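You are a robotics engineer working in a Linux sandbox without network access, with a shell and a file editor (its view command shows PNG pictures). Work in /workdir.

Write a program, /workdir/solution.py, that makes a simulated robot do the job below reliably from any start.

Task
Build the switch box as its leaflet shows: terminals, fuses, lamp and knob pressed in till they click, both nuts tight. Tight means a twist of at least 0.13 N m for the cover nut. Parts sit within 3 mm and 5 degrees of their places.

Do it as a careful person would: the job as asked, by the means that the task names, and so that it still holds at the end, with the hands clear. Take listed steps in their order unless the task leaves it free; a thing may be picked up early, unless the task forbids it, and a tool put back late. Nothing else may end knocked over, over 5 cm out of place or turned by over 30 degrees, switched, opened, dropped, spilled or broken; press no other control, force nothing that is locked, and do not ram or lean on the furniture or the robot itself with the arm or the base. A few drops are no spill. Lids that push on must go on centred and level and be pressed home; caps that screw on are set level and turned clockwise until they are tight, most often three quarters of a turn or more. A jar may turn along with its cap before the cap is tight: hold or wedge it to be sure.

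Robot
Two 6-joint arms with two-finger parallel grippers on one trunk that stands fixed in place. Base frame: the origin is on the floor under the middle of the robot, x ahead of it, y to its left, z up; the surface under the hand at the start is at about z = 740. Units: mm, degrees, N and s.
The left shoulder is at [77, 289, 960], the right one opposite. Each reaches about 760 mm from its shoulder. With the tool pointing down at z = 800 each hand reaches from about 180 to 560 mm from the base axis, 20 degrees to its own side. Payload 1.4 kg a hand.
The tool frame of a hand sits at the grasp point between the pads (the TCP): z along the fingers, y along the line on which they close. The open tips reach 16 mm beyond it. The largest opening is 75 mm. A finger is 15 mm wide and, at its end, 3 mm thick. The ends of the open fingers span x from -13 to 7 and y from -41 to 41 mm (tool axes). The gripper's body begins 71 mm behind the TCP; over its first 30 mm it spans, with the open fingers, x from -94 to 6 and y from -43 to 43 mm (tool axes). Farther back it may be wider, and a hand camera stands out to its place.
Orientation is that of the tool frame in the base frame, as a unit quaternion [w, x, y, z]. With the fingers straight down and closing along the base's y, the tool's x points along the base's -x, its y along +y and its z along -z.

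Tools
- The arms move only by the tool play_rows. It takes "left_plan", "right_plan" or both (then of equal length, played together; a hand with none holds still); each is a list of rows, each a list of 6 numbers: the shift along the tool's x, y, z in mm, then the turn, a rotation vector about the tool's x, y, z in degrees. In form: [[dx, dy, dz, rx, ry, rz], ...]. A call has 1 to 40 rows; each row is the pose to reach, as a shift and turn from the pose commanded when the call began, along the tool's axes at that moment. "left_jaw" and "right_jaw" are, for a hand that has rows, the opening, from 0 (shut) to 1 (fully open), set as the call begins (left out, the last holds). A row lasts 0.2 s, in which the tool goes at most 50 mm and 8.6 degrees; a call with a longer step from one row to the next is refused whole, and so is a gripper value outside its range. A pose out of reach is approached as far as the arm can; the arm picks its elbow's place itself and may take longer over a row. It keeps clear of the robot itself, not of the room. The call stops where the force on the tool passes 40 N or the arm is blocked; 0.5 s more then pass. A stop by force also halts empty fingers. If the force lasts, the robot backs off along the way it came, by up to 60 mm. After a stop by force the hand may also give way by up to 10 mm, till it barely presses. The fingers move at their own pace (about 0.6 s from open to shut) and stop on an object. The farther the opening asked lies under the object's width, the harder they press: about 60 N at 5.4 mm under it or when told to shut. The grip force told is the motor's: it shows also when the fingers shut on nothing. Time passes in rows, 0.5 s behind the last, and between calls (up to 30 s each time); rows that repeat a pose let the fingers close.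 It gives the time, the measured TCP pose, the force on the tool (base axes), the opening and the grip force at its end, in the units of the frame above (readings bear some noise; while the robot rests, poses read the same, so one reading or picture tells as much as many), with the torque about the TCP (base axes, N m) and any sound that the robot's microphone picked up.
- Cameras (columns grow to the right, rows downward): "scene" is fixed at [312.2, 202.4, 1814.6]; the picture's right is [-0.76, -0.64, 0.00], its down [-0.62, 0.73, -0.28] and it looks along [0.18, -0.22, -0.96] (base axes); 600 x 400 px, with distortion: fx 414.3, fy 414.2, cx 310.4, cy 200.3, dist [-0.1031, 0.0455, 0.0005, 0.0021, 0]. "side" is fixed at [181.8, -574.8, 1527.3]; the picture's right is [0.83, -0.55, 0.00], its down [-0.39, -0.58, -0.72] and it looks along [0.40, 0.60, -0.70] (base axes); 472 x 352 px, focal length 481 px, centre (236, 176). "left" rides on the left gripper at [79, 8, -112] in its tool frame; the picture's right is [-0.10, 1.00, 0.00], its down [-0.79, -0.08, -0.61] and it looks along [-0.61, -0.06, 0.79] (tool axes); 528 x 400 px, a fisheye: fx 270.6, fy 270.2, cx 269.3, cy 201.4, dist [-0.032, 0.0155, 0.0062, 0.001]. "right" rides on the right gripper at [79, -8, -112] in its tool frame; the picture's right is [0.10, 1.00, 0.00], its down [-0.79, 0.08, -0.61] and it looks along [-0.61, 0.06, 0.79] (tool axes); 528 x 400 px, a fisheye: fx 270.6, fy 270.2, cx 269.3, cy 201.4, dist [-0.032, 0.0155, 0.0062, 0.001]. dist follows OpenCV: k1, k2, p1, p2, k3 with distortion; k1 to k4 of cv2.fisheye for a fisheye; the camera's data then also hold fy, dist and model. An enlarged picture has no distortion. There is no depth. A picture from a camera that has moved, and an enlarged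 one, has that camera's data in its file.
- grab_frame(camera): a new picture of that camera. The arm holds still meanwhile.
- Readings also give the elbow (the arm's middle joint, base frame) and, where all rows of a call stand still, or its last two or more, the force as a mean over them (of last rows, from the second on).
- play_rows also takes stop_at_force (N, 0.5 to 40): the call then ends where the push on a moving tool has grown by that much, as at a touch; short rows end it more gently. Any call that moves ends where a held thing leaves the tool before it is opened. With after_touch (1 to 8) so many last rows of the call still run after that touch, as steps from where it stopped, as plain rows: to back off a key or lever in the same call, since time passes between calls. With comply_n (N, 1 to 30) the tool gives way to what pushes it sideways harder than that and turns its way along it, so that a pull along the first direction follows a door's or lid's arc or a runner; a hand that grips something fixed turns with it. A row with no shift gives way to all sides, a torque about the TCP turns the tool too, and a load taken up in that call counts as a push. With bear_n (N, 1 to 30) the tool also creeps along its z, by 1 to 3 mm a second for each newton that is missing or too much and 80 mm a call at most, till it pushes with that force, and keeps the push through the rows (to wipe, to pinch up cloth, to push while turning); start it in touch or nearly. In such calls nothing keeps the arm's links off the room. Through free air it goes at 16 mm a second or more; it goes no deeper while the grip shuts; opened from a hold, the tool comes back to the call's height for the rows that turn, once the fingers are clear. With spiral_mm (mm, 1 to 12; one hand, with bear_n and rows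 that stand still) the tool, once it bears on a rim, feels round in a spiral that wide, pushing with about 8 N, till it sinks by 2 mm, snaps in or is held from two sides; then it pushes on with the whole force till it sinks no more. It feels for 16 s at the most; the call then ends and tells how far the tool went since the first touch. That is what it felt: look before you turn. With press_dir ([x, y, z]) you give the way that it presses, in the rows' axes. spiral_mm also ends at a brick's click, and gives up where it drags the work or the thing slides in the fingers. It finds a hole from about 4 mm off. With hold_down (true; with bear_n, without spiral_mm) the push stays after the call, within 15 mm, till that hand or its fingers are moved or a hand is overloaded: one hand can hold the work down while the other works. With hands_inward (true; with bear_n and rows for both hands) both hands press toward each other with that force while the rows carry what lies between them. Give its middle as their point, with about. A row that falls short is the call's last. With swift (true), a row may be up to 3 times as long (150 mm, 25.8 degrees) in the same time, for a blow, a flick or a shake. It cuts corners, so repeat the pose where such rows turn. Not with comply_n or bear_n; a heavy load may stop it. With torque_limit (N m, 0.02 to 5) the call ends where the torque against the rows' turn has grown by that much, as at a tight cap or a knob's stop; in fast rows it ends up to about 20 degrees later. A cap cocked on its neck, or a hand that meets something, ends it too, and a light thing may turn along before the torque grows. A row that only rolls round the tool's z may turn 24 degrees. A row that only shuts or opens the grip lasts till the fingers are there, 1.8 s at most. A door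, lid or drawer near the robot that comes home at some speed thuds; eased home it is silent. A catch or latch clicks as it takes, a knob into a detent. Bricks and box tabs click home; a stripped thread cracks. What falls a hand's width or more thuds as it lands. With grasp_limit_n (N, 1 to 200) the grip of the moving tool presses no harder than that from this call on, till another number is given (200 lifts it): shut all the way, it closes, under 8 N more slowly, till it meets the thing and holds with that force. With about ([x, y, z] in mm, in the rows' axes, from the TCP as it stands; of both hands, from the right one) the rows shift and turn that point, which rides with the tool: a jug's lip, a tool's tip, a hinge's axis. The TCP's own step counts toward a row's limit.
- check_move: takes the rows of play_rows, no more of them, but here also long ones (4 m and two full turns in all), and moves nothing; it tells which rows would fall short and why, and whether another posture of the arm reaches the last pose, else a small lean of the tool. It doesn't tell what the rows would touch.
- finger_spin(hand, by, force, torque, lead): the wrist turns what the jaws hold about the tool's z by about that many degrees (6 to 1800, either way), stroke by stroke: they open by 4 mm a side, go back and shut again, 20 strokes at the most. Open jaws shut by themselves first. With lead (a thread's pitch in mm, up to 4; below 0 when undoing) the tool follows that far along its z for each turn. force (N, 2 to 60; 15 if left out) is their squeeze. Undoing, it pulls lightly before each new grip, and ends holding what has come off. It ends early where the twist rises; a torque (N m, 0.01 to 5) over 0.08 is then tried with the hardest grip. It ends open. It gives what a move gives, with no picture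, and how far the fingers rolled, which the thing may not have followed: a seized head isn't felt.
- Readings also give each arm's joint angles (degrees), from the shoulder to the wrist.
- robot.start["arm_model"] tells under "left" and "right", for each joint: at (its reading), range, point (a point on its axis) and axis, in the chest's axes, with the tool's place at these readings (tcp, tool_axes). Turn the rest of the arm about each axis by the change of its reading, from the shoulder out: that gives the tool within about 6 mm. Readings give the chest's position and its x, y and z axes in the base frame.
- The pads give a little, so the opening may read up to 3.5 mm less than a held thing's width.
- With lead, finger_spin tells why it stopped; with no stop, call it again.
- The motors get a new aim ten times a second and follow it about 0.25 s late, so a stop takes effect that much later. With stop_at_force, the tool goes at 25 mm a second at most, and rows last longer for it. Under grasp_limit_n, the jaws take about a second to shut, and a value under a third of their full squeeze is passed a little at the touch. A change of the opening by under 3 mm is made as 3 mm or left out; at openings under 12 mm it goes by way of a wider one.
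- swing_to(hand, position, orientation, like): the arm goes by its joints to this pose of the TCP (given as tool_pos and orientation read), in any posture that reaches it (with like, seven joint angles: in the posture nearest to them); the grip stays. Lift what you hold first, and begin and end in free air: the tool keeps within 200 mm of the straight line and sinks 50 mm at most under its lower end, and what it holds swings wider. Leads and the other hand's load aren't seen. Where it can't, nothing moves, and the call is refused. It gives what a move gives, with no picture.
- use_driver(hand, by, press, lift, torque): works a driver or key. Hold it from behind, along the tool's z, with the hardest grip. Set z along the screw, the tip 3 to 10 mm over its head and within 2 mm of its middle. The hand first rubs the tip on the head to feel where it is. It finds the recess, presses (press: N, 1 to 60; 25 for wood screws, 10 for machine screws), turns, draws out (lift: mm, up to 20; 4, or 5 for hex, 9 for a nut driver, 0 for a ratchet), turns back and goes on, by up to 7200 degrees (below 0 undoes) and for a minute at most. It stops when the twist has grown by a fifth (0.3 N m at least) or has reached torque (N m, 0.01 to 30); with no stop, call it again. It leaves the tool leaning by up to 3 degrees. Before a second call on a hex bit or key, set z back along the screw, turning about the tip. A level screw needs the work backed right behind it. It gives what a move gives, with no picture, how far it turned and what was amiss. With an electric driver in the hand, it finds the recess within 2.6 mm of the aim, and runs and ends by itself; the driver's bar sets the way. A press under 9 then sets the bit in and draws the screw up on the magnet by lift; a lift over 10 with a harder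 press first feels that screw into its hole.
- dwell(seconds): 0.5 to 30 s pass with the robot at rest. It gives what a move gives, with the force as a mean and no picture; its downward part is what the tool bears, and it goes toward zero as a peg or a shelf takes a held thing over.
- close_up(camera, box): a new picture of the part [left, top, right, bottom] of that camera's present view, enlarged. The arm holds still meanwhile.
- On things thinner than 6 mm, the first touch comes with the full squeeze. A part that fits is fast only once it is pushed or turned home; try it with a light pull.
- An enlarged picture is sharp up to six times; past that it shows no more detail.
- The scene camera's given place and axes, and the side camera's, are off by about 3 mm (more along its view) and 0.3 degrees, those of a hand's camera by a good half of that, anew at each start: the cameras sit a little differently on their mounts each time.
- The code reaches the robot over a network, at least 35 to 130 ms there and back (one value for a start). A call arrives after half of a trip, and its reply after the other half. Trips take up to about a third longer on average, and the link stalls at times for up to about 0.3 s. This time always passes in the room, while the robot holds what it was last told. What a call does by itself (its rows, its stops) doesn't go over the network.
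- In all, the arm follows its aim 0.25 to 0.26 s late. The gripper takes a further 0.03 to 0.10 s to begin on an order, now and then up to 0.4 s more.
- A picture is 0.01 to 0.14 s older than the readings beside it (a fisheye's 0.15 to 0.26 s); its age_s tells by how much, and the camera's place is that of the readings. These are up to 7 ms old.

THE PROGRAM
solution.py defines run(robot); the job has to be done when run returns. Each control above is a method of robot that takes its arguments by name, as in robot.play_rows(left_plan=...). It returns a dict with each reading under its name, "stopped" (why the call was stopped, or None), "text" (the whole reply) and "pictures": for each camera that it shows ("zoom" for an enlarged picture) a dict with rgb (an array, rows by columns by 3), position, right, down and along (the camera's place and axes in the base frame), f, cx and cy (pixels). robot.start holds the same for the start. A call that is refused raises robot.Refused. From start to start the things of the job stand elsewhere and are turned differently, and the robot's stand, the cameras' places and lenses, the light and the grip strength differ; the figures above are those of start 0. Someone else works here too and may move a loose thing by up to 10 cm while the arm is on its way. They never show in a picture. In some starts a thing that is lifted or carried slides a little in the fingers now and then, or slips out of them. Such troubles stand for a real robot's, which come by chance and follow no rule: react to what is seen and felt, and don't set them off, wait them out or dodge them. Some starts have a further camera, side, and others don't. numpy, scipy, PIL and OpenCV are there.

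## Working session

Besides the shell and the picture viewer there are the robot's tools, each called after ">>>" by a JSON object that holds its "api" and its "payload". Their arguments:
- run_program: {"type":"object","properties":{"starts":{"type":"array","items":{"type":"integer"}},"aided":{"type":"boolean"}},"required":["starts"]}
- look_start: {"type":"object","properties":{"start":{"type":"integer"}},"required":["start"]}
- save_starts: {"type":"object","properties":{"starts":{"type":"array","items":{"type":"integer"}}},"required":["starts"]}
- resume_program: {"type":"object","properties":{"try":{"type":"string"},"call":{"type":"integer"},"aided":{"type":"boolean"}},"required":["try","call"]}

Start 0 reads:
time_s: 0.0
left_tool_pos: [311.9, 115.5, 974.6]
left_orientation: [0.0, 0.004, 1.0, -0.004]
left_force: [0.4, 0.9, 0.4]
left_wrist_torque: [0.0, 0.0, 0.04]
left_gripper_width: 74.9
left_gripper_force: 0.1
left_joint angles: [31.8, 16.6, 0.0, 86.7, 76.4, 89.6, 31.3]
left_elbow: [140.9, 249.8, 1213.0]
right_tool_pos: [305.1, -131.7, 994.0]
right_orientation: [-0.001, -0.007, 1.0, 0.004]
right_force: [-0.6, -0.1, -0.3]
right_wrist_torque: [0.01, -0.03, -0.02]
right_gripper_width: 74.9
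right_gripper_force: 0.0
right_joint angles: [30.1, 13.7, 0.0, 86.0, 80.2, 89.5, 29.3]
right_elbow: [132.2, -259.2, 1216.1]
chest position: [0.2, -0.0, 959.9]
chest axes: [[1.0, 0.0, 0.0], [0.0, 1.0, 0.0], [0.0, 0.0, 1.0]]
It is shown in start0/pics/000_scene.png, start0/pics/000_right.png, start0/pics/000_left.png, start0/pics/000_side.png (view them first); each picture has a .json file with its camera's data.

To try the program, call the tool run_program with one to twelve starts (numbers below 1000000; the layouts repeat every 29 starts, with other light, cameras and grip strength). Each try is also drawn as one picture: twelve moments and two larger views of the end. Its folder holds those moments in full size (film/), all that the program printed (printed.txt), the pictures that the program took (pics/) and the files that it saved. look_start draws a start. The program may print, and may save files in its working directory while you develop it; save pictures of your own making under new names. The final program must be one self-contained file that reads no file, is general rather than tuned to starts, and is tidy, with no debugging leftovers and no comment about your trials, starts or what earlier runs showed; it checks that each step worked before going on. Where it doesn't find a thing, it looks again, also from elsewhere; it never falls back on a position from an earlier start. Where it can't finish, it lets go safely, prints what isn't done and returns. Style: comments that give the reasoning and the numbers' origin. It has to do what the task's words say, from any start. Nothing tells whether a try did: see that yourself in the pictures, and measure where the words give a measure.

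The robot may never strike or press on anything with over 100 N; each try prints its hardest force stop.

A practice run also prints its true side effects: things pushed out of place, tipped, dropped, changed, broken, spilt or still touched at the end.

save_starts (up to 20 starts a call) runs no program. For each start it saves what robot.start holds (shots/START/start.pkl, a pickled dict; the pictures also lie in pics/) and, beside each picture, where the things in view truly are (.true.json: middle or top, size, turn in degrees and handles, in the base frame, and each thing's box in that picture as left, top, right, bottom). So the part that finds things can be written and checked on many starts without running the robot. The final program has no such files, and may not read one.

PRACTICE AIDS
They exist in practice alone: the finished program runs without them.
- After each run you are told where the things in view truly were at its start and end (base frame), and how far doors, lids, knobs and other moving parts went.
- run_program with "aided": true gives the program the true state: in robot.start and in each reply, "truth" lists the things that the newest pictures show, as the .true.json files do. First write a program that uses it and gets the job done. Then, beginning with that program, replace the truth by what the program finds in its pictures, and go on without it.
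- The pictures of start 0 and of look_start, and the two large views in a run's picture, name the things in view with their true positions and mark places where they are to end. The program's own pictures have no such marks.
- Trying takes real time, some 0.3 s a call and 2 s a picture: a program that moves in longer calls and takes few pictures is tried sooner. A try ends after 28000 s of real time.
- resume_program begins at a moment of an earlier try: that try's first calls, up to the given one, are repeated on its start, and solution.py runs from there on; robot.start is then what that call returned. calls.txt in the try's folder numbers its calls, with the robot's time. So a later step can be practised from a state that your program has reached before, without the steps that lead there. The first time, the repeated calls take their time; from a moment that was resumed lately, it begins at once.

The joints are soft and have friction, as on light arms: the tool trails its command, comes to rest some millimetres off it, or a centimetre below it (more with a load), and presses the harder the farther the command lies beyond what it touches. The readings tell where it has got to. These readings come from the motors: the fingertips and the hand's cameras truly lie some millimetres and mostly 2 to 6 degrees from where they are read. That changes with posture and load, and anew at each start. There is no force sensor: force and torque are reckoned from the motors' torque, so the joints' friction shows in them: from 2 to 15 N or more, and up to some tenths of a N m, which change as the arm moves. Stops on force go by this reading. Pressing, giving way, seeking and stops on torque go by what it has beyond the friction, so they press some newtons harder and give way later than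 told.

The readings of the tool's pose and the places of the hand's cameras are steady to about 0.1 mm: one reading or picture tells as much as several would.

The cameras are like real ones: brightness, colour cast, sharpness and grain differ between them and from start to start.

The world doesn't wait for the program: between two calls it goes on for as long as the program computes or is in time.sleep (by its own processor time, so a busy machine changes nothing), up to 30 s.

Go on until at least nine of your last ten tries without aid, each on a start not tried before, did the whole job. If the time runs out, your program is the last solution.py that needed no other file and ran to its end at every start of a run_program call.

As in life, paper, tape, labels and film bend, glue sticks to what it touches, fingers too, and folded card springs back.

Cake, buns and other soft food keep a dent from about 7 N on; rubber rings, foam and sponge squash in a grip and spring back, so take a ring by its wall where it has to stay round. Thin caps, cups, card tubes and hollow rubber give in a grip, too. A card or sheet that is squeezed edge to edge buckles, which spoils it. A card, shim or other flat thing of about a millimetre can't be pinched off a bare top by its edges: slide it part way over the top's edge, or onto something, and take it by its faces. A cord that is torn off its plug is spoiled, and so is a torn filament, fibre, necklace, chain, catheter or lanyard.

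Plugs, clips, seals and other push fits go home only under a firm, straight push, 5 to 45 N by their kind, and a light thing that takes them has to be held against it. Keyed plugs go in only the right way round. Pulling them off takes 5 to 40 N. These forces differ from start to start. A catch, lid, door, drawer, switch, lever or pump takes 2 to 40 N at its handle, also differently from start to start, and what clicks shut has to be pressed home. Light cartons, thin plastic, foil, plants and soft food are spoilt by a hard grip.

```bash
cd /workdir; ls -laR . | head -50; cat start0/pics/*.json; nproc; free -g; python3 -V
```

```text
.:
total 16
drwxr-xr-x  4 agent agent 4096 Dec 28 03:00 .
drwxr-xr-x 22 root  root  4096 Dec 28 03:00 ..
drwxr-xr-x  2 agent agent 4096 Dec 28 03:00 pics
drwxr-xr-x  3 agent agent 4096 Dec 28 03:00 start0

./pics:
total 8
drwxr-xr-x 2 agent agent 4096 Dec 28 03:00 .
drwxr-xr-x 4 agent agent 4096 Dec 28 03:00 ..

./start0:
total 12
drwxr-xr-x 3 agent agent 4096 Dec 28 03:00 .
drwxr-xr-x 4 agent agent 4096 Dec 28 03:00 ..
drwxr-xr-x 2 agent agent 4096 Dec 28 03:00 pics

./start0/pics:
total 1264
drwxr-xr-x 2 agent agent   4096 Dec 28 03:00 .
drwxr-xr-x 3 agent agent   4096 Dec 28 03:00 ..
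-rw-r--r-- 1 agent agent    269 Jan  1  1970 000_left.json
-rw-r--r-- 1 agent agent 310655 Jan  1  1970 000_left.png
-rw-r--r-- 1 agent agent    271 Jan  1  1970 000_right.json
-rw-r--r-- 1 agent agent 322386 Jan  1  1970 000_right.png
-rw-r--r-- 1 agent agent    275 Jan  1  1970 000_scene.json
-rw-r--r-- 1 agent agent 352512 Jan  1  1970 000_scene.png
-rw-r--r-- 1 agent agent    195 Jan  1  1970 000_side.json
-rw-r--r-- 1 agent agent 275447 Jan  1  1970 000_side.png
{"position": [233.3, 125.0, 1086.3], "right": [0.1066, 0.9942, -0.0086], "down": [0.786, -0.0789, 0.6131], "along": [0.6089, -0.0721, -0.79], "f": 270.6, "cx": 269.3, "cy": 201.4, "fy": 270.2, "dist": [-0.032, 0.0155, 0.0062, 0.001], "model": "fisheye", "age_s": 0.228}{"position": [225.9, -142.3, 1107.0], "right": [-0.1106, 0.9938, 0.0082], "down": [0.7874, 0.0826, 0.6108], "along": [0.6064, 0.0739, -0.7917], "f": 270.6, "cx": 269.3, "cy": 201.4, "fy": 270.2, "dist": [-0.032, 0.0155, 0.0062, 0.001], "model": "fisheye", "age_s": 0.228}{"position": [312.2, 202.4, 1814.6], "right": [-0.7648, -0.6442, 0.0], "down": [-0.6181, 0.7338, -0.2819], "along": [0.1816, -0.2156, -0.9594], "f": 414.3, "cx": 310.4, "cy": 200.3, "fy": 414.2, "dist": [-0.1031, 0.0455, 0.0005, 0.0021, 0], "model": "radial", "age_s": 0.105}{"position": [181.8, -574.8, 1527.3], "right": [0.833, -0.5532, 0.0], "down": [-0.386, -0.5813, -0.7163], "along": [0.3962, 0.5967, -0.6978], "f": 481.2, "cx": 236.0, "cy": 176.0, "age_s": 0.118}2
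               total        used        free      shared  buff/cache   available
Mem:               3           0           3           0           0           3
Swap:              0           0           0
Python 3.13.15
```

View /workdir/start0/pics/000_scene.png

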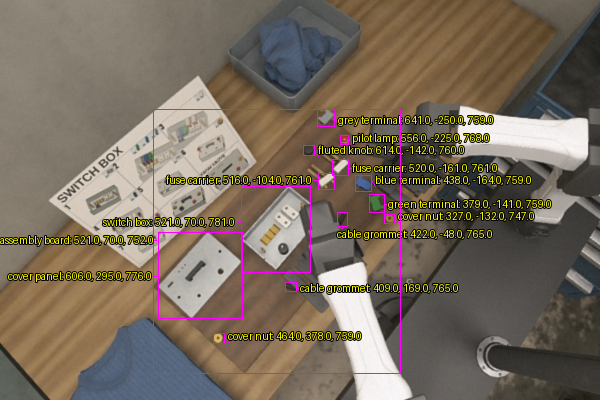

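View /workdir/start0/pics/000_right.png

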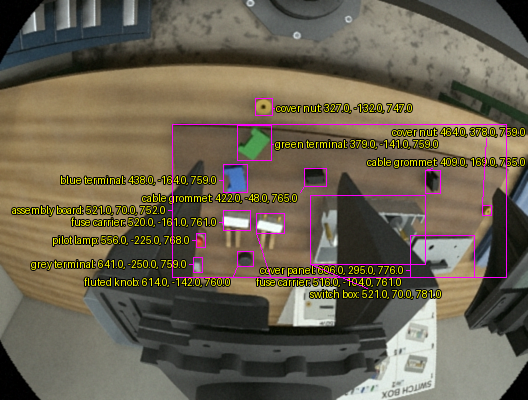

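View /workdir/start0/pics/000_left.png

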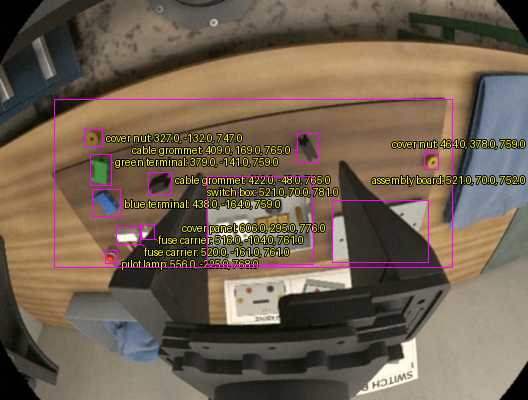

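View /workdir/start0/pics/000_side.png

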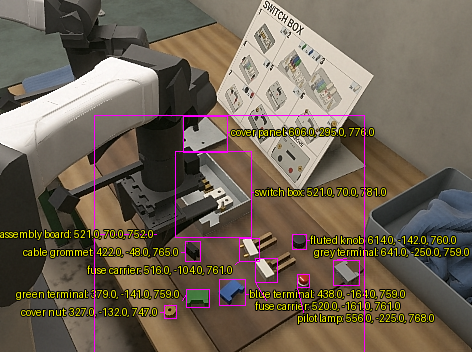

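>>> {"api": "save_starts", "payload": {"starts": [0,1,2,3,4,5,6,7,8,9,10,11,12,13,14,15,16,17,18,19]}}

```text
shots/0: start.pkl, pics/000_scene.true.json, pics/000_right.true.json, pics/000_left.true.json, pics/000_side.true.json
shots/1: start.pkl, pics/000_scene.true.json, pics/000_right.true.json, pics/000_left.true.json, pics/000_side.true.json
shots/2: start.pkl, pics/000_scene.true.json, pics/000_right.true.json, pics/000_left.true.json, pics/000_side.true.json
shots/3: start.pkl, pics/000_scene.true.json, pics/000_right.true.json, pics/000_left.true.json, pics/000_side.true.json
shots/4: start.pkl, pics/000_scene.true.json, pics/000_right.true.json, pics/000_left.true.json, pics/000_side.true.json
shots/5: start.pkl, pics/000_scene.true.json, pics/000_right.true.json, pics/000_left.true.json, pics/000_side.true.json
shots/6: start.pkl, pics/000_scene.true.json, pics/000_right.true.json, pics/000_left.true.json, pics/000_side.true.json
shots/7: start.pkl, pics/000_scene.true.json, pics/000_right.true.json, pics/000_left.true.json, pics/000_side.true.json
shots/8: start.pkl, pics/000_scene.true.json, pics/000_right.true.json, pics/000_left.true.json, pics/000_side.true.json
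shots/9: start.pkl, pics/000_scene.true.json, pics/000_right.true.json, pics/000_left.true.json, pics/000_side.true.json
shots/10: start.pkl, pics/000_scene.true.json, pics/000_right.true.json, pics/000_left.true.json, pics/000_side.true.json
shots/11: start.pkl, pics/000_scene.true.json, pics/000_right.true.json, pics/000_left.true.json, pics/000_side.true.json
shots/12: start.pkl, pics/000_scene.true.json, pics/000_right.true.json, pics/000_left.true.json, pics/000_side.true.json
shots/13: start.pkl, pics/000_scene.true.json, pics/000_right.true.json, pics/000_left.true.json, pics/000_side.true.json
shots/14: start.pkl, pics/000_scene.true.json, pics/000_right.true.json, pics/000_left.true.json, pics/000_side.true.json
shots/15: start.pkl, pics/000_scene.true.json, pics/000_right.true.json, pics/000_left.true.json, pics/000_side.true.json
shots/16: start.pkl, pics/000_scene.true.json, pics/000_right.true.json, pics/000_left.true.json, pics/000_side.true.json
shots/17: start.pkl, pics/000_scene.true.json, pics/000_right.true.json, pics/000_left.true.json, pics/000_side.true.json
shots/18: start.pkl, pics/000_scene.true.json, pics/000_right.true.json, pics/000_left.true.json, pics/000_side.true.json
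shots/19: start.pkl, pics/000_scene.true.json, pics/000_right.true.json, pics/000_left.true.json, pics/000_side.true.json
```

```bash
cd /workdir; ls -R shots | head -40; cat shots/0/pics/000_scene.true.json 2>/dev/null || cat shots/0/*/*.true.json
```

```text
shots:
0
1
10
11
12
13
14
15
16
17
18
19
2
3
4
5
6
7
8
9

shots/0:
pics
start.pkl

shots/0/pics:
000_left.json
000_left.png
000_left.true.json
000_right.json
000_right.png
000_right.true.json
000_scene.json
000_scene.png
000_scene.true.json
000_side.json
000_side.png
000_side.true.json

{"time_s": 0.0, "things": [{"name": "cable grommet", "centre": [409.0, 169.0, 765.0], "size": [13.0, 28.0, 25.0], "yaw": -68.0, "tilt": 0, "foot_top_z": [752.0, 777.0], "box": [285, 282, 296, 291]}, {"name": "cable grommet", "centre": [422.0, -48.0, 765.0], "size": [13.0, 28.0, 25.0], "yaw": 11.0, "tilt": 0, "foot_top_z": [752.0, 777.0], "box": [337, 212, 347, 226]}, {"name": "cover panel", "centre": [606.0, 295.0, 776.0], "size": [185.0, 120.0, 24.0], "yaw": -90.0, "tilt": 0, "foot_top_z": [764.0, 788.0], "box": [158, 232, 242, 318]}, {"name": "grey terminal", "centre": [641.0, -250.0, 759.0], "size": [14.0, 40.0, 28.0], "yaw": -117.0, "tilt": 90, "foot_top_z": [752.0, 766.0], "box": [317, 109, 334, 126]}, {"name": "blue terminal", "centre": [438.0, -164.0, 759.0], "size": [14.0, 40.0, 28.0], "yaw": 101.0, "tilt": 90, "foot_top_z": [752.0, 766.0], "box": [355, 175, 371, 191]}, {"name": "green terminal", "centre": [379.0, -141.0, 759.0], "size": [14.0, 40.0, 28.0], "yaw": 58.0, "tilt": 90, "foot_top_z": [752.0, 766.0], "box": [369, 194, 384, 212]}, {"name": "fuse carrier", "centre": [516.0, -104.0, 761.0], "size": [18.0, 42.0, 28.0], "yaw": 165.0, "tilt": 90, "foot_top_z": [752.0, 770.0], "box": [318, 173, 334, 189]}, {"name": "cover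 nut", "centre": [464.0, 378.0, 759.0], "size": [22.0, 22.0, 15.0], "yaw": -103.0, "tilt": 0, "foot_top_z": [752.0, 767.0], "box": [213, 333, 224, 343]}, {"name": "fuse carrier", "centre": [520.0, -161.0, 761.0], "size": [18.0, 42.0, 28.0], "yaw": -3.0, "tilt": 90, "foot_top_z": [752.0, 770.0], "box": [332, 159, 348, 175]}, {"name": "cover nut", "centre": [327.0, -132.0, 747.0], "size": [22.0, 22.0, 15.0], "yaw": 103.0, "tilt": 0, "foot_top_z": [740.0, 755.0], "box": [384, 214, 394, 223]}, {"name": "pilot lamp", "centre": [556.0, -225.0, 768.0], "size": [22.0, 22.0, 32.0], "yaw": 90.0, "tilt": 0, "foot_top_z": [752.0, 784.0], "box": [340, 135, 348, 144]}, {"name": "fluted knob", "centre": [614.0, -142.0, 760.0], "size": [28.0, 28.0, 16.0], "yaw": 142.0, "tilt": 0, "foot_top_z": [752.0, 768.0], "box": [303, 145, 314, 155]}, {"name": "switch box", "centre": [521.0, 70.0, 781.0], "size": [183.0, 118.0, 58.0], "yaw": -90.0, "tilt": 0, "foot_top_z": [752.0, 810.0], "box": [241, 186, 310, 272]}, {"name": "assembly board", "centre": [521.0, 70.0, 752.0], "size": [660.0, 320.0, 24.0], "yaw": -90.0, "tilt": 0, "foot_top_z": [740.0, 764.0], "box": [153, 109, 400, 373]}]}
```

>>> {"api": "save_starts", "payload": {"starts": [20,21,22,23,24,25,26,27,28,29,30,31,32,33,34,35,36,37,38,39]}}

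```text
shots/20: start.pkl, pics/000_scene.true.json, pics/000_right.true.json, pics/000_left.true.json, pics/000_side.true.json
shots/21: start.pkl, pics/000_scene.true.json, pics/000_right.true.json, pics/000_left.true.json, pics/000_side.true.json
shots/22: start.pkl, pics/000_scene.true.json, pics/000_right.true.json, pics/000_left.true.json, pics/000_side.true.json
shots/23: start.pkl, pics/000_scene.true.json, pics/000_right.true.json, pics/000_left.true.json, pics/000_side.true.json
shots/24: start.pkl, pics/000_scene.true.json, pics/000_right.true.json, pics/000_left.true.json, pics/000_side.true.json
shots/25: start.pkl, pics/000_scene.true.json, pics/000_right.true.json, pics/000_left.true.json, pics/000_side.true.json
shots/26: start.pkl, pics/000_scene.true.json, pics/000_right.true.json, pics/000_left.true.json, pics/000_side.true.json
shots/27: start.pkl, pics/000_scene.true.json, pics/000_right.true.json, pics/000_left.true.json, pics/000_side.true.json
shots/28: start.pkl, pics/000_scene.true.json, pics/000_right.true.json, pics/000_left.true.json, pics/000_side.true.json
shots/29: start.pkl, pics/000_scene.true.json, pics/000_right.true.json, pics/000_left.true.json, pics/000_side.true.json
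shots/30: start.pkl, pics/000_scene.true.json, pics/000_right.true.json, pics/000_left.true.json, pics/000_side.true.json
shots/31: start.pkl, pics/000_scene.true.json, pics/000_right.true.json, pics/000_left.true.json, pics/000_side.true.json
shots/32: start.pkl, pics/000_scene.true.json, pics/000_right.true.json, pics/000_left.true.json, pics/000_side.true.json
shots/33: start.pkl, pics/000_scene.true.json, pics/000_right.true.json, pics/000_left.true.json, pics/000_side.true.json
shots/34: start.pkl, pics/000_scene.true.json, pics/000_right.true.json, pics/000_left.true.json, pics/000_side.true.json
shots/35: start.pkl, pics/000_scene.true.json, pics/000_right.true.json, pics/000_left.true.json, pics/000_side.true.json
shots/36: start.pkl, pics/000_scene.true.json, pics/000_right.true.json, pics/000_left.true.json, pics/000_side.true.json
shots/37: start.pkl, pics/000_scene.true.json, pics/000_right.true.json, pics/000_left.true.json, pics/000_side.true.json
shots/38: start.pkl, pics/000_scene.true.json, pics/000_right.true.json, pics/000_left.true.json, pics/000_side.true.json
shots/39: start.pkl, pics/000_scene.true.json, pics/000_right.true.json, pics/000_left.true.json, pics/000_side.true.json
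```

```bash
cd /workdir; python3 -c "
import pickle
s=pickle.load(open('shots/0/start.pkl','rb'))
for k,v in s.items():
    if k=='pictures':
        for c,p in v.items(): print(c,{a:(b if a!='rgb' else b.shape) for a,b in p.items()})
    else: print(k,':',v)
"
python3 -c "
import cv2,numpy as np,scipy;print(cv2.__version__,np.__version__,scipy.__version__)"; pip list 2>/dev/null; which gcc g++ cc
```

```text
stopped : None
text : time_s: 0.0
left_tool_pos: [311.9, 115.5, 974.6]
left_orientation: [0.0, 0.004, 1.0, -0.004]
left_force: [0.4, 0.9, 0.4]
left_wrist_torque: [0.0, 0.0, 0.04]
left_gripper_width: 74.9
left_gripper_force: 0.1
left_joint angles: [31.8, 16.6, 0.0, 86.7, 76.4, 89.6, 31.3]
left_elbow: [140.9, 249.8, 1213.0]
right_tool_pos: [305.1, -131.7, 994.0]
right_orientation: [-0.001, -0.007, 1.0, 0.004]
right_force: [-0.6, -0.1, -0.3]
right_wrist_torque: [0.01, -0.03, -0.02]
right_gripper_width: 74.9
right_gripper_force: 0.0
right_joint angles: [30.1, 13.7, 0.0, 86.0, 80.2, 89.5, 29.3]
right_elbow: [132.2, -259.2, 1216.1]
chest position: [0.2, -0.0, 959.9]
chest axes: [[1.0, 0.0, 0.0], [0.0, 1.0, 0.0], [0.0, 0.0, 1.0]]
time_s : 0.0
left_tool_pos : [311.9, 115.5, 974.6]
left_orientation : [0.0, 0.004, 1.0, -0.004]
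left_force : [0.4, 0.9, 0.4]
left_wrist_torque : [0.0, 0.0, 0.04]
left_gripper_width : 74.9
left_gripper_force : 0.1
left_joint angles : [31.8, 16.6, 0.0, 86.7, 76.4, 89.6, 31.3]
left_elbow : [140.9, 249.8, 1213.0]
right_tool_pos : [305.1, -131.7, 994.0]
right_orientation : [-0.001, -0.007, 1.0, 0.004]
right_force : [-0.6, -0.1, -0.3]
right_wrist_torque : [0.01, -0.03, -0.02]
right_gripper_width : 74.9
right_gripper_force : 0.0
right_joint angles : [30.1, 13.7, 0.0, 86.0, 80.2, 89.5, 29.3]
right_elbow : [132.2, -259.2, 1216.1]
chest position : [0.2, -0.0, 959.9]
chest axes : [[1.0, 0.0, 0.0], [0.0, 1.0, 0.0], [0.0, 0.0, 1.0]]
scene {'position': array([ 312.2,  202.4, 1814.6]), 'right': array([-0.7648, -0.6442,  0.    ]), 'down': array([-0.6181,  0.7338, -0.2819]), 'along': array([ 0.1816, -0.2156, -0.9594]), 'f': 414.3, 'cx': 310.4, 'cy': 200.3, 'fy': 414.2, 'dist': array([-0.1031,  0.0455,  0.0005,  0.0021,  0.    ]), 'model': 'radial', 'age_s': 0.105, 'rgb': (400, 600, 3)}
right {'position': array([ 225.9, -142.3, 1107. ]), 'right': array([-0.1106,  0.9938,  0.0082]), 'down': array([0.7874, 0.0826, 0.6108]), 'along': array([ 0.6064,  0.0739, -0.7917]), 'f': 270.6, 'cx': 269.3, 'cy': 201.4, 'fy': 270.2, 'dist': array([-0.032 ,  0.0155,  0.0062,  0.001 ]), 'model': 'fisheye', 'age_s': 0.228, 'rgb': (400, 528, 3)}
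left {'position': array([ 233.3,  125. , 1086.3]), 'right': array([ 0.1066,  0.9942, -0.0086]), 'down': array([ 0.786 , -0.0789,  0.6131]), 'along': array([ 0.6089, -0.0721, -0.79  ]), 'f': 270.6, 'cx': 269.3, 'cy': 201.4, 'fy': 270.2, 'dist': array([-0.032 ,  0.0155,  0.0062,  0.001 ]), 'model': 'fisheye', 'age_s': 0.228, 'rgb': (400, 528, 3)}
side {'position': array([ 181.8, -574.8, 1527.3]), 'right': array([ 0.833 , -0.5532,  0.    ]), 'down': array([-0.386 , -0.5813, -0.7163]), 'along': array([ 0.3962,  0.5967, -0.6978]), 'f': 481.2, 'cx': 236.0, 'cy': 176.0, 'age_s': 0.118, 'rgb': (352, 472, 3)}
arm_model : {'left': {'at': [31.8, 16.6, 0.01, 86.75, 76.38, 89.6, 31.26], 'range': [[-148.0, 173.0], [-88.0, 118.0], [0.0, 0.0], [2.0, 175.0], [-88.0, 88.0], [2.0, 178.0], [-118.0, 118.0]], 'point': [[60.0, 300.0, -40.9], [77.0, 289.4, 0.0], [77.0, 289.4, 0.0], [141.1, 249.7, 253.0], [355.5, 116.8, 254.8], [389.3, 95.8, 181.0], [355.8, 116.3, 145.5]], 'axis': [[0.0, 0.0, -1.0], [0.527, 0.8499, 0.0], [0.0, 0.0, 0.0], [0.527, 0.8499, 0.0], [0.527, 0.8499, 0.0], [0.8499, -0.5269, 0.0048], [-0.0004, 0.0084, 1.0]], 'slides': [False, False, False, False, False, False, False], 'tcp': [311.8, 115.6, 14.5], 'tool_axes': [[-1.0, 0.0094, -0.0005], [0.0094, 0.9999, -0.0084], [0.0004, -0.0084, -1.0]]}, 'right': {'at': [30.08, 13.73, 0.0, 86.0, 80.16, 89.52, 29.32], 'range': [[-148.0, 173.0], [-88.0, 118.0], [0.0, 0.0], [2.0, 175.0], [-88.0, 88.0], [2.0, 178.0], [-118.0, 118.0]], 'point': [[60.0, -300.0, -40.9], [77.3, -290.0, 0.0], [77.3, -290.0, 0.0], [131.5, -258.5, 256.5], [349.3, -132.4, 274.2], [383.6, -112.6, 200.2], [349.3, -132.1, 164.9]], 'axis': [[0.0, 0.0, 1.0], [-0.5012, 0.8653, 0.0], [0.0, 0.0, 0.0], [-0.5012, 0.8653, 0.0], [-0.5012, 0.8653, 0.0], [-0.8653, -0.5012, -0.0018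], [-0.0026, 0.0082, -1.0]], 'slides': [False, False, False, False, False, False, False], 'tcp': [305.0, -131.6, 34.0], 'tool_axes': [[-0.9999, -0.0133, 0.0025], [-0.0132, 0.9999, 0.0083], [-0.0026, 0.0082, -1.0]]}}
4.12.0 2.3.5 1.16.1which: no gcc in (/usr/local/sbin:/usr/local/bin:/usr/sbin:/usr/bin:/sbin:/bin)
which: no g++ in (/usr/local/sbin:/usr/local/bin:/usr/sbin:/usr/bin:/sbin:/bin)
which: no cc in (/usr/local/sbin:/usr/local/bin:/usr/sbin:/usr/bin:/sbin:/bin)
```

```bash
cd /workdir; mkdir -p tmp; python3 -c "
from PIL import Image
ims=[Image.open(f'shots/{i}/pics/000_scene.png') for i in range(12)]
print([i.size for i in ims])
W=Image.new('RGB',(1800,1600))
for i,m in enumerate(ims): W.paste(m,((i%3)*600,(i//3)*400))
W.save('tmp/m0.png')
"
```

```text
[(600, 400), (600, 400), (600, 400), (600, 400), (600, 400), (600, 400), (600, 400), (600, 400), (600, 400), (600, 400), (600, 400), (600, 400)]
```

View /workdir/tmp/m0.png

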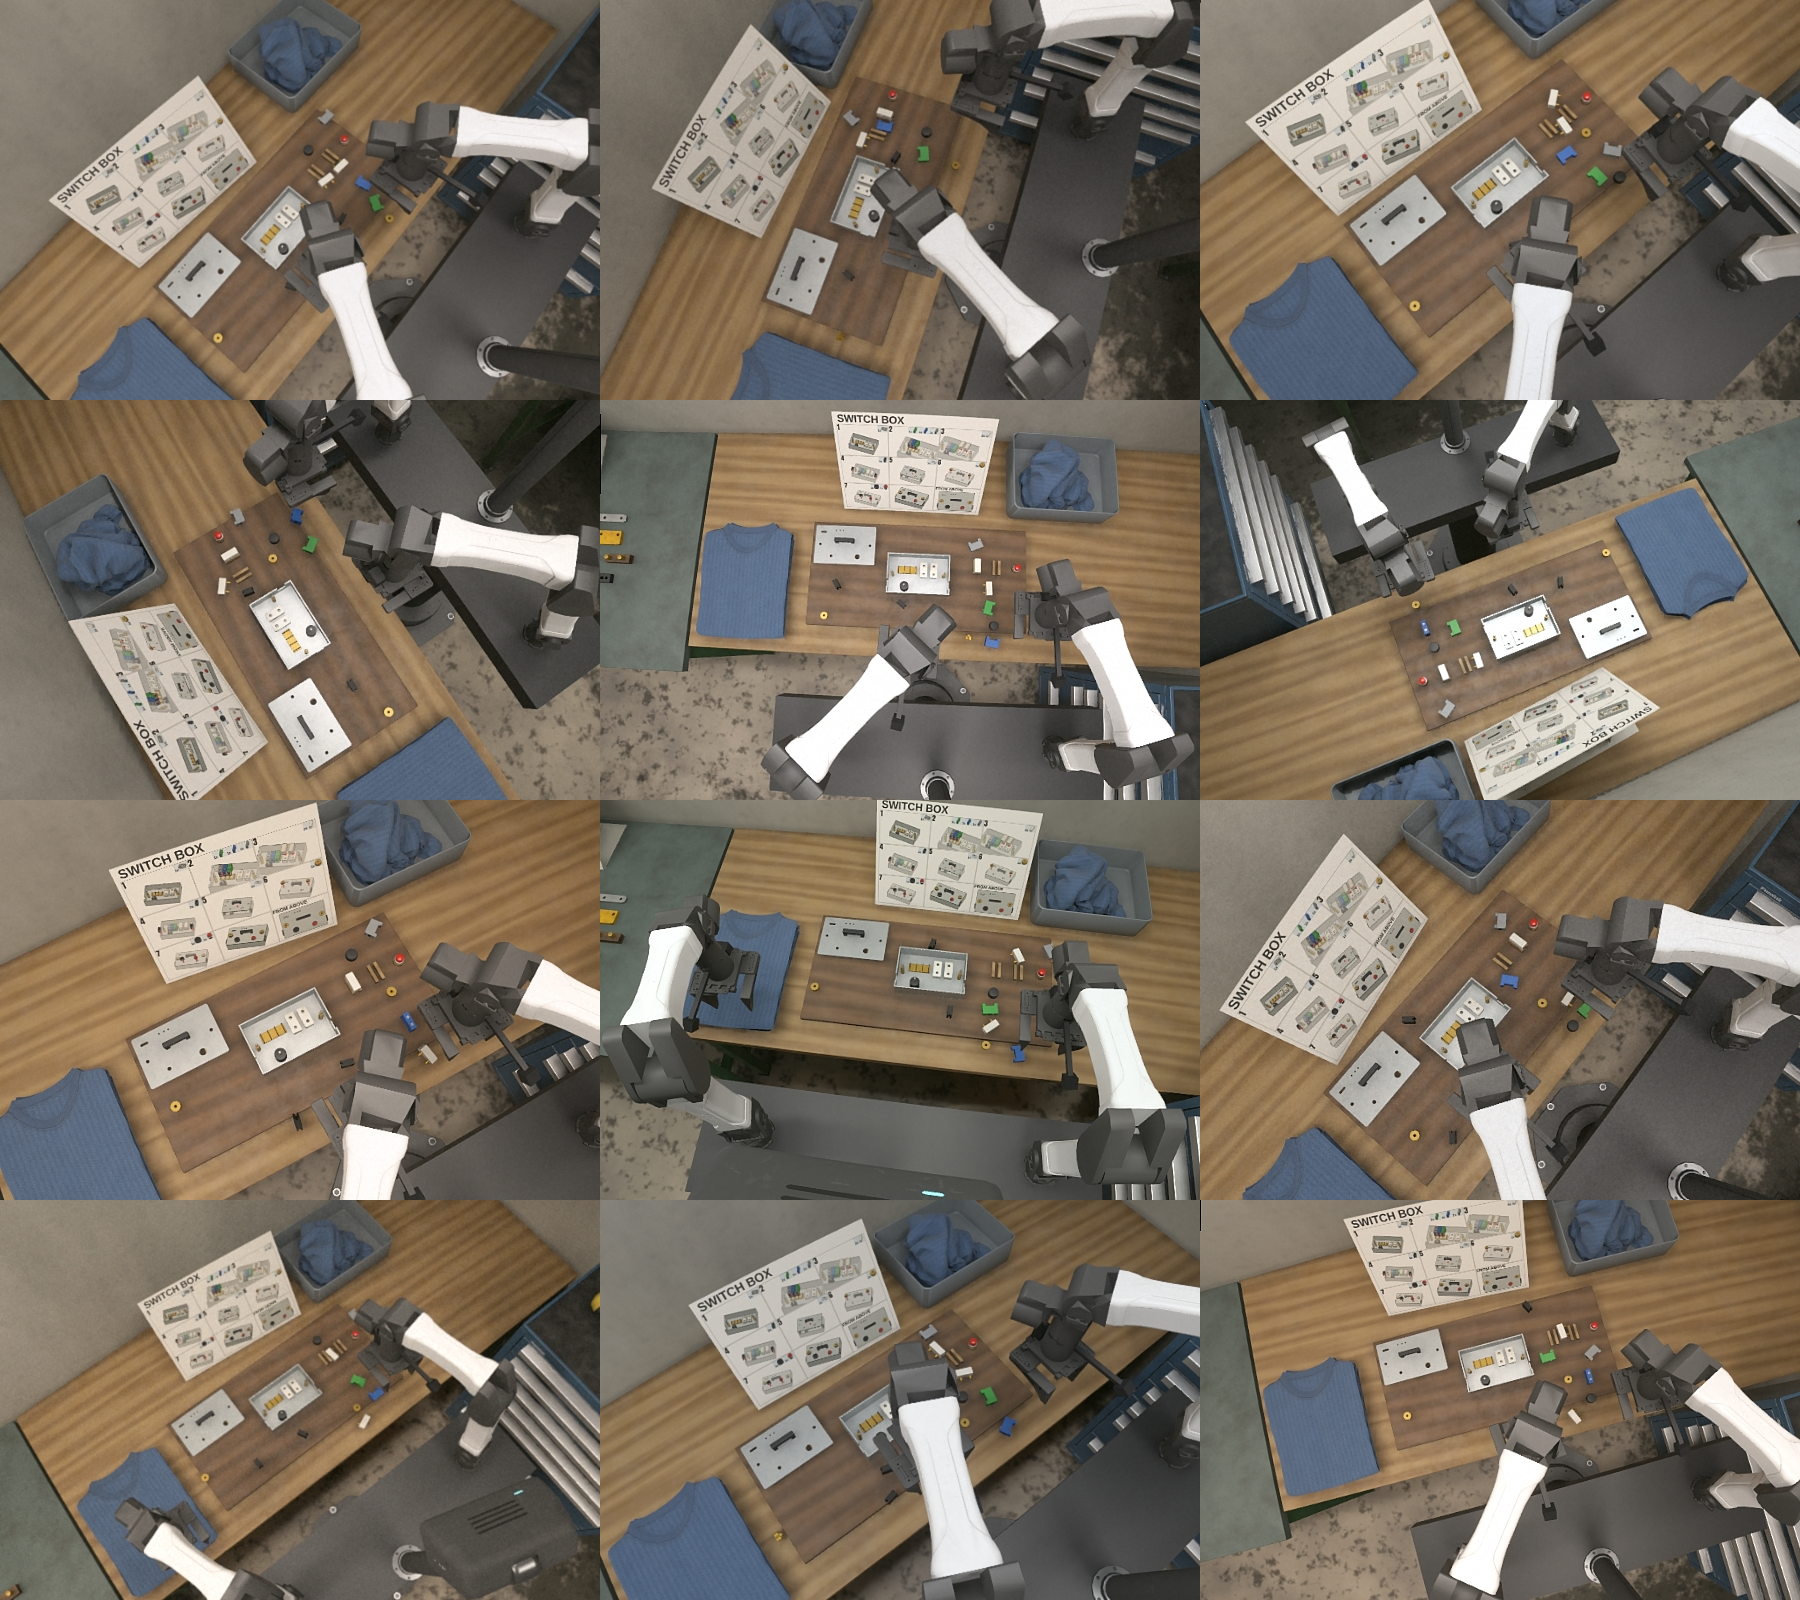

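```bash
cd /workdir; cat > tmp/lay.py <<'E'
import json,glob,pickle
for i in range(29):
    th={}
    for f in glob.glob(f'shots/{i}/pics/*.true.json'):
        for t in json.load(open(f))['things']:
            th[(t['name'],tuple(t['centre']))]=t
    s=pickle.load(open(f'shots/{i}/start.pkl','rb'))
    print(i,list(s['pictures']),s['left_tool_pos'],s['right_tool_pos'],s['chest position'])
    ab={'assembly board':'B','switch box':'box','cover panel':'cov','cable grommet':'gr','cover nut':'nut','fuse carrier':'fu','pilot lamp':'lamp','fluted knob':'knob','grey terminal':'gy','blue terminal':'bl','green terminal':'gn'}
    print('   ',' '.join(f"{ab.get(k[0],k[0])}({t['centre'][0]:.0f},{t['centre'][1]:.0f},{t['centre'][2]:.0f};{t['yaw']:.0f}/{t['tilt']})" for k,t in sorted(th.items())))
E
python3 tmp/lay.py
```

```text
0 ['scene', 'right', 'left', 'side'] [311.9, 115.5, 974.6] [305.1, -131.7, 994.0] [0.2, -0.0, 959.9]
    B(521,70,752;-90/0) bl(438,-164,759;101/90) gr(409,169,765;-68/0) gr(422,-48,765;11/0) nut(327,-132,747;103/0) nut(464,378,759;-103/0) cov(606,295,776;-90/0) knob(614,-142,760;142/0) fu(516,-104,761;165/90) fu(520,-161,761;-3/90) gn(379,-141,759;58/90) gy(641,-250,759;-117/90) lamp(556,-225,768;90/0) box(521,70,781;-90/0)
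1 ['scene', 'right', 'left', 'side'] [314.7, 117.9, 974.0] [281.3, -178.3, 1026.3] [0.1, 0.1, 960.1]
    B(521,20,752;-90/0) bl(546,-185,759;94/90) gr(487,-108,765;166/0) gr(494,218,765;-111/0) nut(332,-143,747;8/0) nut(463,361,750;178/52) cov(606,245,776;-90/0) knob(434,-205,760;-173/0) fu(556,-215,768;-90/0) fu(585,-126,761;180/90) gn(422,-142,759;-159/90) gy(640,-177,759;62/90) lamp(556,-275,768;90/0) box(521,20,781;-90/0)
2 ['scene', 'right', 'left', 'side'] [273.2, 23.3, 975.2] [276.7, -281.0, 972.8] [0.0, 0.2, 960.0]
    B(521,-80,752;-90/0) bl(480,-244,759;-5/90) gr(345,-109,758;-95/29) gr(394,-19,765;154/0) nut(431,230,759;105/0) nut(491,-315,759;90/0) cov(606,145,776;-90/0) knob(362,-302,760;64/0) fu(538,-283,761;79/90) fu(604,-318,761;-141/90) gn(396,-263,759;-87/90) gy(421,-334,759;127/90) lamp(556,-375,768;90/0) box(521,-80,781;-90/0)
3 ['scene', 'right', 'left', 'side'] [272.8, 20.6, 975.9] [320.7, -229.2, 1002.6] [-0.0, -0.2, 960.1]
    B(521,-30,752;-90/0) bl(354,-269,756;-180/72) gr(471,172,765;-2/0) gr(565,-158,765;-100/0) nut(432,271,759;7/0) nut(468,-200,759;168/0) cov(606,195,776;-90/0) knob(437,-247,760;0/0) fu(556,-265,768;-90/0) fu(610,-203,761;141/90) gn(366,-182,759;146/90) gy(487,-350,759;-125/90) lamp(556,-325,768;90/0) box(521,-30,781;-90/0)
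4 ['scene', 'right', 'left', 'side'] [256.0, 90.4, 998.0] [344.3, -198.1, 974.0] [0.0, -0.2, 960.0]
    B(521,70,752;-90/0) bl(332,-158,747;170/90) gr(433,115,765;141/0) gr(484,311,765;-60/0) nut(345,-87,751;86/90) nut(389,342,759;-80/0) cov(606,295,776;-90/0) knob(381,-160,760;-9/0) fu(491,-138,761;89/90) fu(556,-105,768;-90/0) gn(433,-144,759;75/90) gy(624,-101,759;-156/90) lamp(556,-225,768;90/0) box(521,70,781;-90/0)
5 ['scene', 'right', 'left', 'side'] [271.1, 10.4, 976.4] [303.7, -252.0, 973.6] [-0.1, -0.1, 959.9]
    B(521,-30,752;-90/0) bl(421,-270,766;-90/0) gr(409,-7,765;-76/0) gr(440,126,765;72/0) nut(343,-273,747;-23/0) nut(407,285,759;-71/0) cov(606,195,776;-90/0) knob(479,-266,760;68/0) fu(556,-265,768;-90/0) fu(559,-173,761;-89/90) gn(448,-197,759;89/90) gy(647,-292,759;33/90) lamp(556,-325,768;90/0) box(521,-30,781;-90/0)
6 ['scene', 'right', 'left', 'side'] [253.5, 97.0, 1016.8] [310.4, -123.1, 974.7] [0.2, -0.0, 959.9]
    B(521,120,752;-90/0) bl(421,-120,766;-90/0) gr(346,192,758;78/32) gr(405,42,765;-13/0) nut(491,405,759;90/0) nut(499,-122,759;52/0) cov(606,345,776;-90/0) knob(618,-87,760;63/0) fu(341,-119,755;-168/89) fu(556,-55,768;-90/0) gn(397,-58,759;12/90) gy(652,-164,759;35/90) lamp(556,-175,768;90/0) box(521,120,781;-90/0)
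7 ['scene', 'right', 'left', 'side'] [305.3, 381.3, 970.9] [287.7, -269.4, 973.4] [-0.1, 0.0, 960.1]
    B(521,-30,752;-90/0) bl(333,-273,747;-78/90) gr(420,-89,765;88/0) gr(610,-25,765;-106/0) nut(345,-189,747;87/0) nut(449,274,759;-145/0) cov(606,195,776;-90/0) knob(488,-200,760;90/0) folded work shirt(490,496,769;-89/0) folded work shirt(507,501,749;-91/0) fu(396,-194,761;39/90) fu(603,-259,761;111/90) gn(441,-193,759;-173/90) gy(632,-354,759;170/90) lamp(556,-325,768;90/0) box(521,-30,781;-90/0)
8 ['scene', 'right', 'left', 'side'] [316.3, 100.1, 974.9] [289.2, -164.5, 996.9] [0.1, 0.0, 960.0]
    B(521,20,752;-90/0) bl(511,-126,759;-61/90) gr(383,231,765;41/0) gr(634,95,765;-50/0) nut(417,-132,759;-164/0) nut(451,281,759;18/0) cov(606,245,776;-90/0) knob(329,-138,748;-111/0) fu(373,-182,761;-177/90) fu(556,-215,768;-90/0) gn(328,-192,747;-4/90) gy(626,-233,759;-145/90) lamp(556,-275,768;90/0) box(521,20,781;-90/0)
9 ['scene', 'right', 'left', 'side'] [295.6, 404.9, 971.2] [315.7, -235.5, 1024.1] [0.1, -0.0, 960.0]
    B(521,-30,752;-90/0) bl(370,-255,759;-180/90) gr(406,-5,765;-62/0) gr(415,149,765;-90/0) nut(371,-180,759;99/0) nut(474,294,759;-53/0) cov(606,195,776;-90/0) knob(617,-223,760;87/0) folded work shirt(490,496,769;-89/0) folded work shirt(507,501,749;-91/0) fu(330,-172,749;23/90) fu(551,-233,761;-80/90) gn(434,-237,759;-60/90) gy(615,-375,747;91/90) lamp(556,-325,768;90/0) box(521,-30,781;-90/0)
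10 ['scene', 'right', 'left', 'side'] [296.7, 152.8, 1020.7] [301.5, -140.2, 974.5] [-0.2, 0.1, 960.0]
    B(521,120,752;-90/0) bl(338,-103,747;40/90) gr(365,220,765;14/0) gr(422,190,765;-15/0) nut(403,-21,759;104/0) nut(444,465,751;-1/90) cov(606,345,776;-90/0) knob(459,-61,760;97/0) fu(503,-104,761;155/90) fu(600,-89,761;91/90) gn(422,-113,759;-105/90) gy(654,-108,759;179/90) lamp(556,-175,768;90/0) box(521,120,781;-90/0)
11 ['scene', 'right', 'left', 'side'] [255.1, 96.3, 1006.5] [293.5, -157.8, 974.0] [-0.2, -0.0, 960.1]
    B(521,120,752;-90/0) bl(421,-120,766;-90/0) gr(345,150,753;118/0) gr(661,-8,765;-64/0) nut(429,-63,759;-45/0) nut(447,395,759;-27/0) cov(606,345,776;-90/0) knob(362,-111,760;-46/0) fu(327,-57,749;-67/90) fu(567,-88,761;-82/90) gn(507,-25,759;-178/90) gy(485,-151,759;29/90) lamp(556,-175,768;90/0) box(521,120,781;-90/0)
12 ['scene', 'right', 'left', 'side'] [272.8, 1.0, 976.4] [287.4, -269.3, 1015.1] [0.0, 0.0, 960.0]
    B(521,-80,752;-90/0) bl(498,-232,759;37/90) gr(344,-28,758;-91/27) gr(634,-111,765;175/0) nut(439,-281,759;-163/0) nut(487,184,759;156/0) cov(606,145,776;-90/0) knob(351,-277,754;-164/35) fu(556,-315,768;-90/0) fu(556,-255,768;-90/0) gn(422,-228,759;179/90) gy(611,-376,759;9/90) lamp(556,-375,768;90/0) box(521,-80,781;-90/0)
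13 ['scene', 'right', 'left', 'side'] [252.6, 101.3, 1026.9] [343.6, -199.1, 974.0] [-0.1, 0.0, 960.1]
    B(521,70,752;-90/0) bl(326,-131,747;-39/90) gr(393,314,765;-81/0) gr(512,200,765;-105/0) nut(371,-121,759;-6/0) nut(456,341,759;-177/0) cov(606,295,776;-90/0) knob(606,-92,760;101/0) fu(510,-86,761;-163/90) fu(541,-134,761;86/90) gn(419,-77,759;-52/90) gy(626,-273,754;-92/93) lamp(556,-225,768;90/0) box(521,70,781;-90/0)
14 ['scene', 'right', 'left', 'side'] [303.4, 138.3, 975.2] [267.6, -456.0, 991.5] [-0.0, 0.0, 960.1]Traceback (most recent call last):
  File "/workdir/tmp/lay.py", line 10, in <module>
    print('   ',' '.join(f"{ab.get(k[0],k[0])}({t['centre'][0]:.0f},{t['centre'][1]:.0f},{t['centre'][2]:.0f};{t['yaw']:.0f}/{t['tilt']})" for k,t in sorted(th.items())))
                ~~~~~~~~^^^^^^^^^^^^^^^^^^^^^^^^^^^^^^^^^^^^^^^^^^^^^^^^^^^^^^^^^^^^^^^^^^^^^^^^^^^^^^^^^^^^^^^^^^^^^^^^^^^^^^^^^^^^^^^^^^^^^^^^^^^^^^^^^^^^^^^^^^^^^^^^^
  File "/workdir/tmp/lay.py", line 10, in <genexpr>
    print('   ',' '.join(f"{ab.get(k[0],k[0])}({t['centre'][0]:.0f},{t['centre'][1]:.0f},{t['centre'][2]:.0f};{t['yaw']:.0f}/{t['tilt']})" for k,t in sorted(th.items())))
                                                                                                               ~^^^^^^^
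KeyError: 'yaw'
```

```bash
cd /workdir; cat > solution.py <<'E'
import numpy as np
from PIL import Image
def run(robot):
    def cu(name,cam,box):
        r=robot.close_up(camera=cam,box=box)
        p=r['pictures']['zoom']
        print(name,{k:(v if k!='rgb' else v.shape) for k,v in p.items()})
        Image.fromarray(p['rgb']).save(name+'.png')
    cu('leaf','scene',[225,5,405,125])
    cu('leafa','scene',[228,10,318,70])
    cu('leafb','scene',[290,10,380,70])
    cu('leafc','scene',[320,15,410,75])
    cu('leafd','scene',[228,55,318,115])
    cu('leafe','scene',[310,55,400,115])
    cu('box','scene',[275,143,365,203])
    cu('cover','scene',[200,115,290,175])
    cu('parts','scene',[345,130,435,190])
    cu('parts2','scene',[345,190,435,250])
E
```

```text
(no output)
```

>>> {"api": "run_program", "payload": {"starts": [4]}}

```text
start 4: the program ran to its end; ended at 2 s after 10 calls; force stops 0; side effects: none; picture: runs/003_start4/film.png
truly, at the start (base frame, mm): cable grommet middle [433.0, 115.0, 765.0], turned 141.0 degrees; cable grommet middle [484.0, 311.0, 765.0], turned -60.0 degrees; cover panel middle [606.0, 295.0, 776.0], turned -90.0 degrees; grey terminal middle [624.0, -101.0, 759.0], turned -156.0 degrees; blue terminal middle [332.0, -158.0, 747.0], turned 170.0 degrees; green terminal middle [433.0, -144.0, 759.0], turned 75.0 degrees; fuse carrier middle [556.0, -105.0, 768.0], turned -90.0 degrees; cover nut middle [389.0, 342.0, 759.0], turned -80.0 degrees; fuse carrier middle [491.0, -138.0, 761.0], turned 89.0 degrees; cover nut middle [345.0, -87.0, 751.0], turned 86.0 degrees; pilot lamp middle [556.0, -225.0, 768.0], turned 90.0 degrees; fluted knob middle [381.0, -160.0, 760.0], turned -9.0 degrees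; switch box middle [521.0, 70.0, 781.0], turned -90.0 degrees; assembly board middle [521.0, 70.0, 752.0], turned -90.0 degrees
truly, at the end (base frame, mm): cable grommet middle [433.0, 115.0, 765.0], turned 141.0 degrees; cable grommet middle [484.0, 311.0, 765.0], turned -60.0 degrees; cover panel middle [606.0, 295.0, 776.0], turned -90.0 degrees; grey terminal middle [624.0, -101.0, 759.0], turned -156.0 degrees; blue terminal middle [332.0, -158.0, 747.0], turned 170.0 degrees; green terminal middle [433.0, -144.0, 759.0], turned 75.0 degrees; fuse carrier middle [556.0, -105.0, 768.0], turned -90.0 degrees; cover nut middle [389.0, 342.0, 759.0], turned -80.0 degrees; fuse carrier middle [491.0, -138.0, 761.0], turned 89.0 degrees; cover nut middle [345.0, -87.0, 751.0], turned 86.0 degrees; pilot lamp middle [556.0, -225.0, 768.0], turned 90.0 degrees; fluted knob middle [381.0, -160.0, 760.0], turned -9.0 degrees; switch box middle [521.0, 70.0, 781.0], turned -90.0 degrees; assembly board middle [521.0, 70.0, 752.0], turned -90.0 degrees
.1368]), 'along': array([ 0.1367,  0.0055, -0.9906]), 'f': 1063.3, 'cx': 286.3, 'cy': 631.3, 'age_s': 0.025, 'rgb': (396, 600, 3)}
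leafa {'position': array([ 308.2,   86.1, 1759.1]), 'right': array([ 0.0406, -0.9992,  0.    ]), 'down': array([-0.9898, -0.0402, -0.1368]), 'along': array([ 0.1367,  0.0055, -0.9906]), 'f': 2079.0, 'cx': 537.5, 'cy': 1200.5, 'age_s': 0.025, 'rgb': (396, 600, 3)}
leafb {'position': array([ 308.2,   86.1, 1759.1]), 'right': array([ 0.0406, -0.9992,  0.    ]), 'down': array([-0.9898, -0.0402, -0.1368]), 'along': array([ 0.1367,  0.0055, -0.9906]), 'f': 2101.8, 'cx': 145.2, 'cy': 1209.4, 'age_s': 0.015, 'rgb': (396, 600, 3)}
leafc {'position': array([ 308.2,   86.1, 1759.1]), 'right': array([ 0.0406, -0.9992,  0.    ]), 'down': array([-0.9898, -0.0402, -0.1368]), 'along': array([ 0.1367,  0.0055, -0.9906]), 'f': 2087.5, 'cx': -43.3, 'cy': 1172.1, 'age_s': 0.015, 'rgb': (396, 600, 3)}
leafd {'position': array([ 308.2,   86.1, 1759.1]), 'right': array([ 0.0406, -0.9992,  0.    ]), 'down': array([-0.9898, -0.0402, -0.1368]), 'along': array([ 0.1367,  0.0055, -0.9906]), 'f': 2143.0, 'cx': 541.5, 'cy': 934.2, 'age_s': 0.038, 'rgb': (396, 600, 3)}
leafe {'position': array([ 308.2,   86.1, 1759.1]), 'right': array([ 0.0406, -0.9992,  0.    ]), 'down': array([-0.9898, -0.0402, -0.1368]), 'along': array([ 0.1367,  0.0055, -0.9906]), 'f': 2149.0, 'cx': 13.8, 'cy': 935.7, 'age_s': 0.018, 'rgb': (396, 600, 3)}
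box {'position': array([ 308.2,   86.1, 1759.1]), 'right': array([ 0.0406, -0.9992,  0.    ]), 'down': array([-0.9898, -0.0402, -0.1368]), 'along': array([ 0.1367,  0.0055, -0.9906]), 'f': 2240.1, 'cx': 236.9, 'cy': 377.7, 'age_s': 0.038, 'rgb': (396, 600, 3)}
cover {'position': array([ 308.2,   86.1, 1759.1]), 'right': array([ 0.0406, -0.9992,  0.    ]), 'down': array([-0.9898, -0.0402, -0.1368]), 'along': array([ 0.1367,  0.0055, -0.9906]), 'f': 2195.2, 'cx': 726.8, 'cy': 558.3, 'age_s': 0.015, 'rgb': (396, 600, 3)}
parts {'position': array([ 308.2,   86.1, 1759.1]), 'right': array([ 0.0406, -0.9992,  0.    ]), 'down': array([-0.9898, -0.0402, -0.1368]), 'along': array([ 0.1367,  0.0055, -0.9906]), 'f': 2211.0, 'cx': -221.2, 'cy': 462.4, 'age_s': 0.025, 'rgb': (396, 600, 3)}
parts2 {'position': array([ 308.2,   86.1, 1759.1]), 'right': array([ 0.0406, -0.9992,  0.    ]), 'down': array([-0.9898, -0.0402, -0.1368]), 'along': array([ 0.1367,  0.0055, -0.9906]), 'f': 2223.8, 'cx': -223.1, 'cy': 67.6, 'age_s': 0.045, 'rgb': (396, 600, 3)}
```

```bash
cd /workdir; ls -R runs/003_start4 | head -60; cd runs/003_start4; python3 -c "
from PIL import Image
ns='leaf leafa leafb leafc leafd leafe box cover parts'.split()
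W=Image.new('RGB',(1800,1200))
for i,n in enumerate(ns): W.paste(Image.open(n+'.png'),((i%3)*600,(i//3)*400))
W.save('/workdir/tmp/m1.png')
"
```

```text
runs/003_start4:
box.png
calls.txt
cover.png
film
film.png
leaf.png
leafa.png
leafb.png
leafc.png
leafd.png
leafe.png
parts.png
parts2.png
pics
printed.txt
solution.py

runs/003_start4/film:
00_0s.png
01_0s.png
02_0s.png
03_0s.png
04_0s.png
05_0s.png
06_2s.png
07_2s.png
08_2s.png
09_2s.png
10_2s.png
11_2s.png

runs/003_start4/pics:
000_left.json
000_left.png
000_right.json
000_right.png
000_scene.json
000_scene.png
000_side.json
000_side.png
001_zoom.json
001_zoom.png
002_zoom.json
002_zoom.png
003_zoom.json
003_zoom.png
004_zoom.json
004_zoom.png
005_zoom.json
005_zoom.png
006_zoom.json
006_zoom.png
007_zoom.json
007_zoom.png
008_zoom.json
008_zoom.png
009_zoom.json
009_zoom.png
010_zoom.json
```

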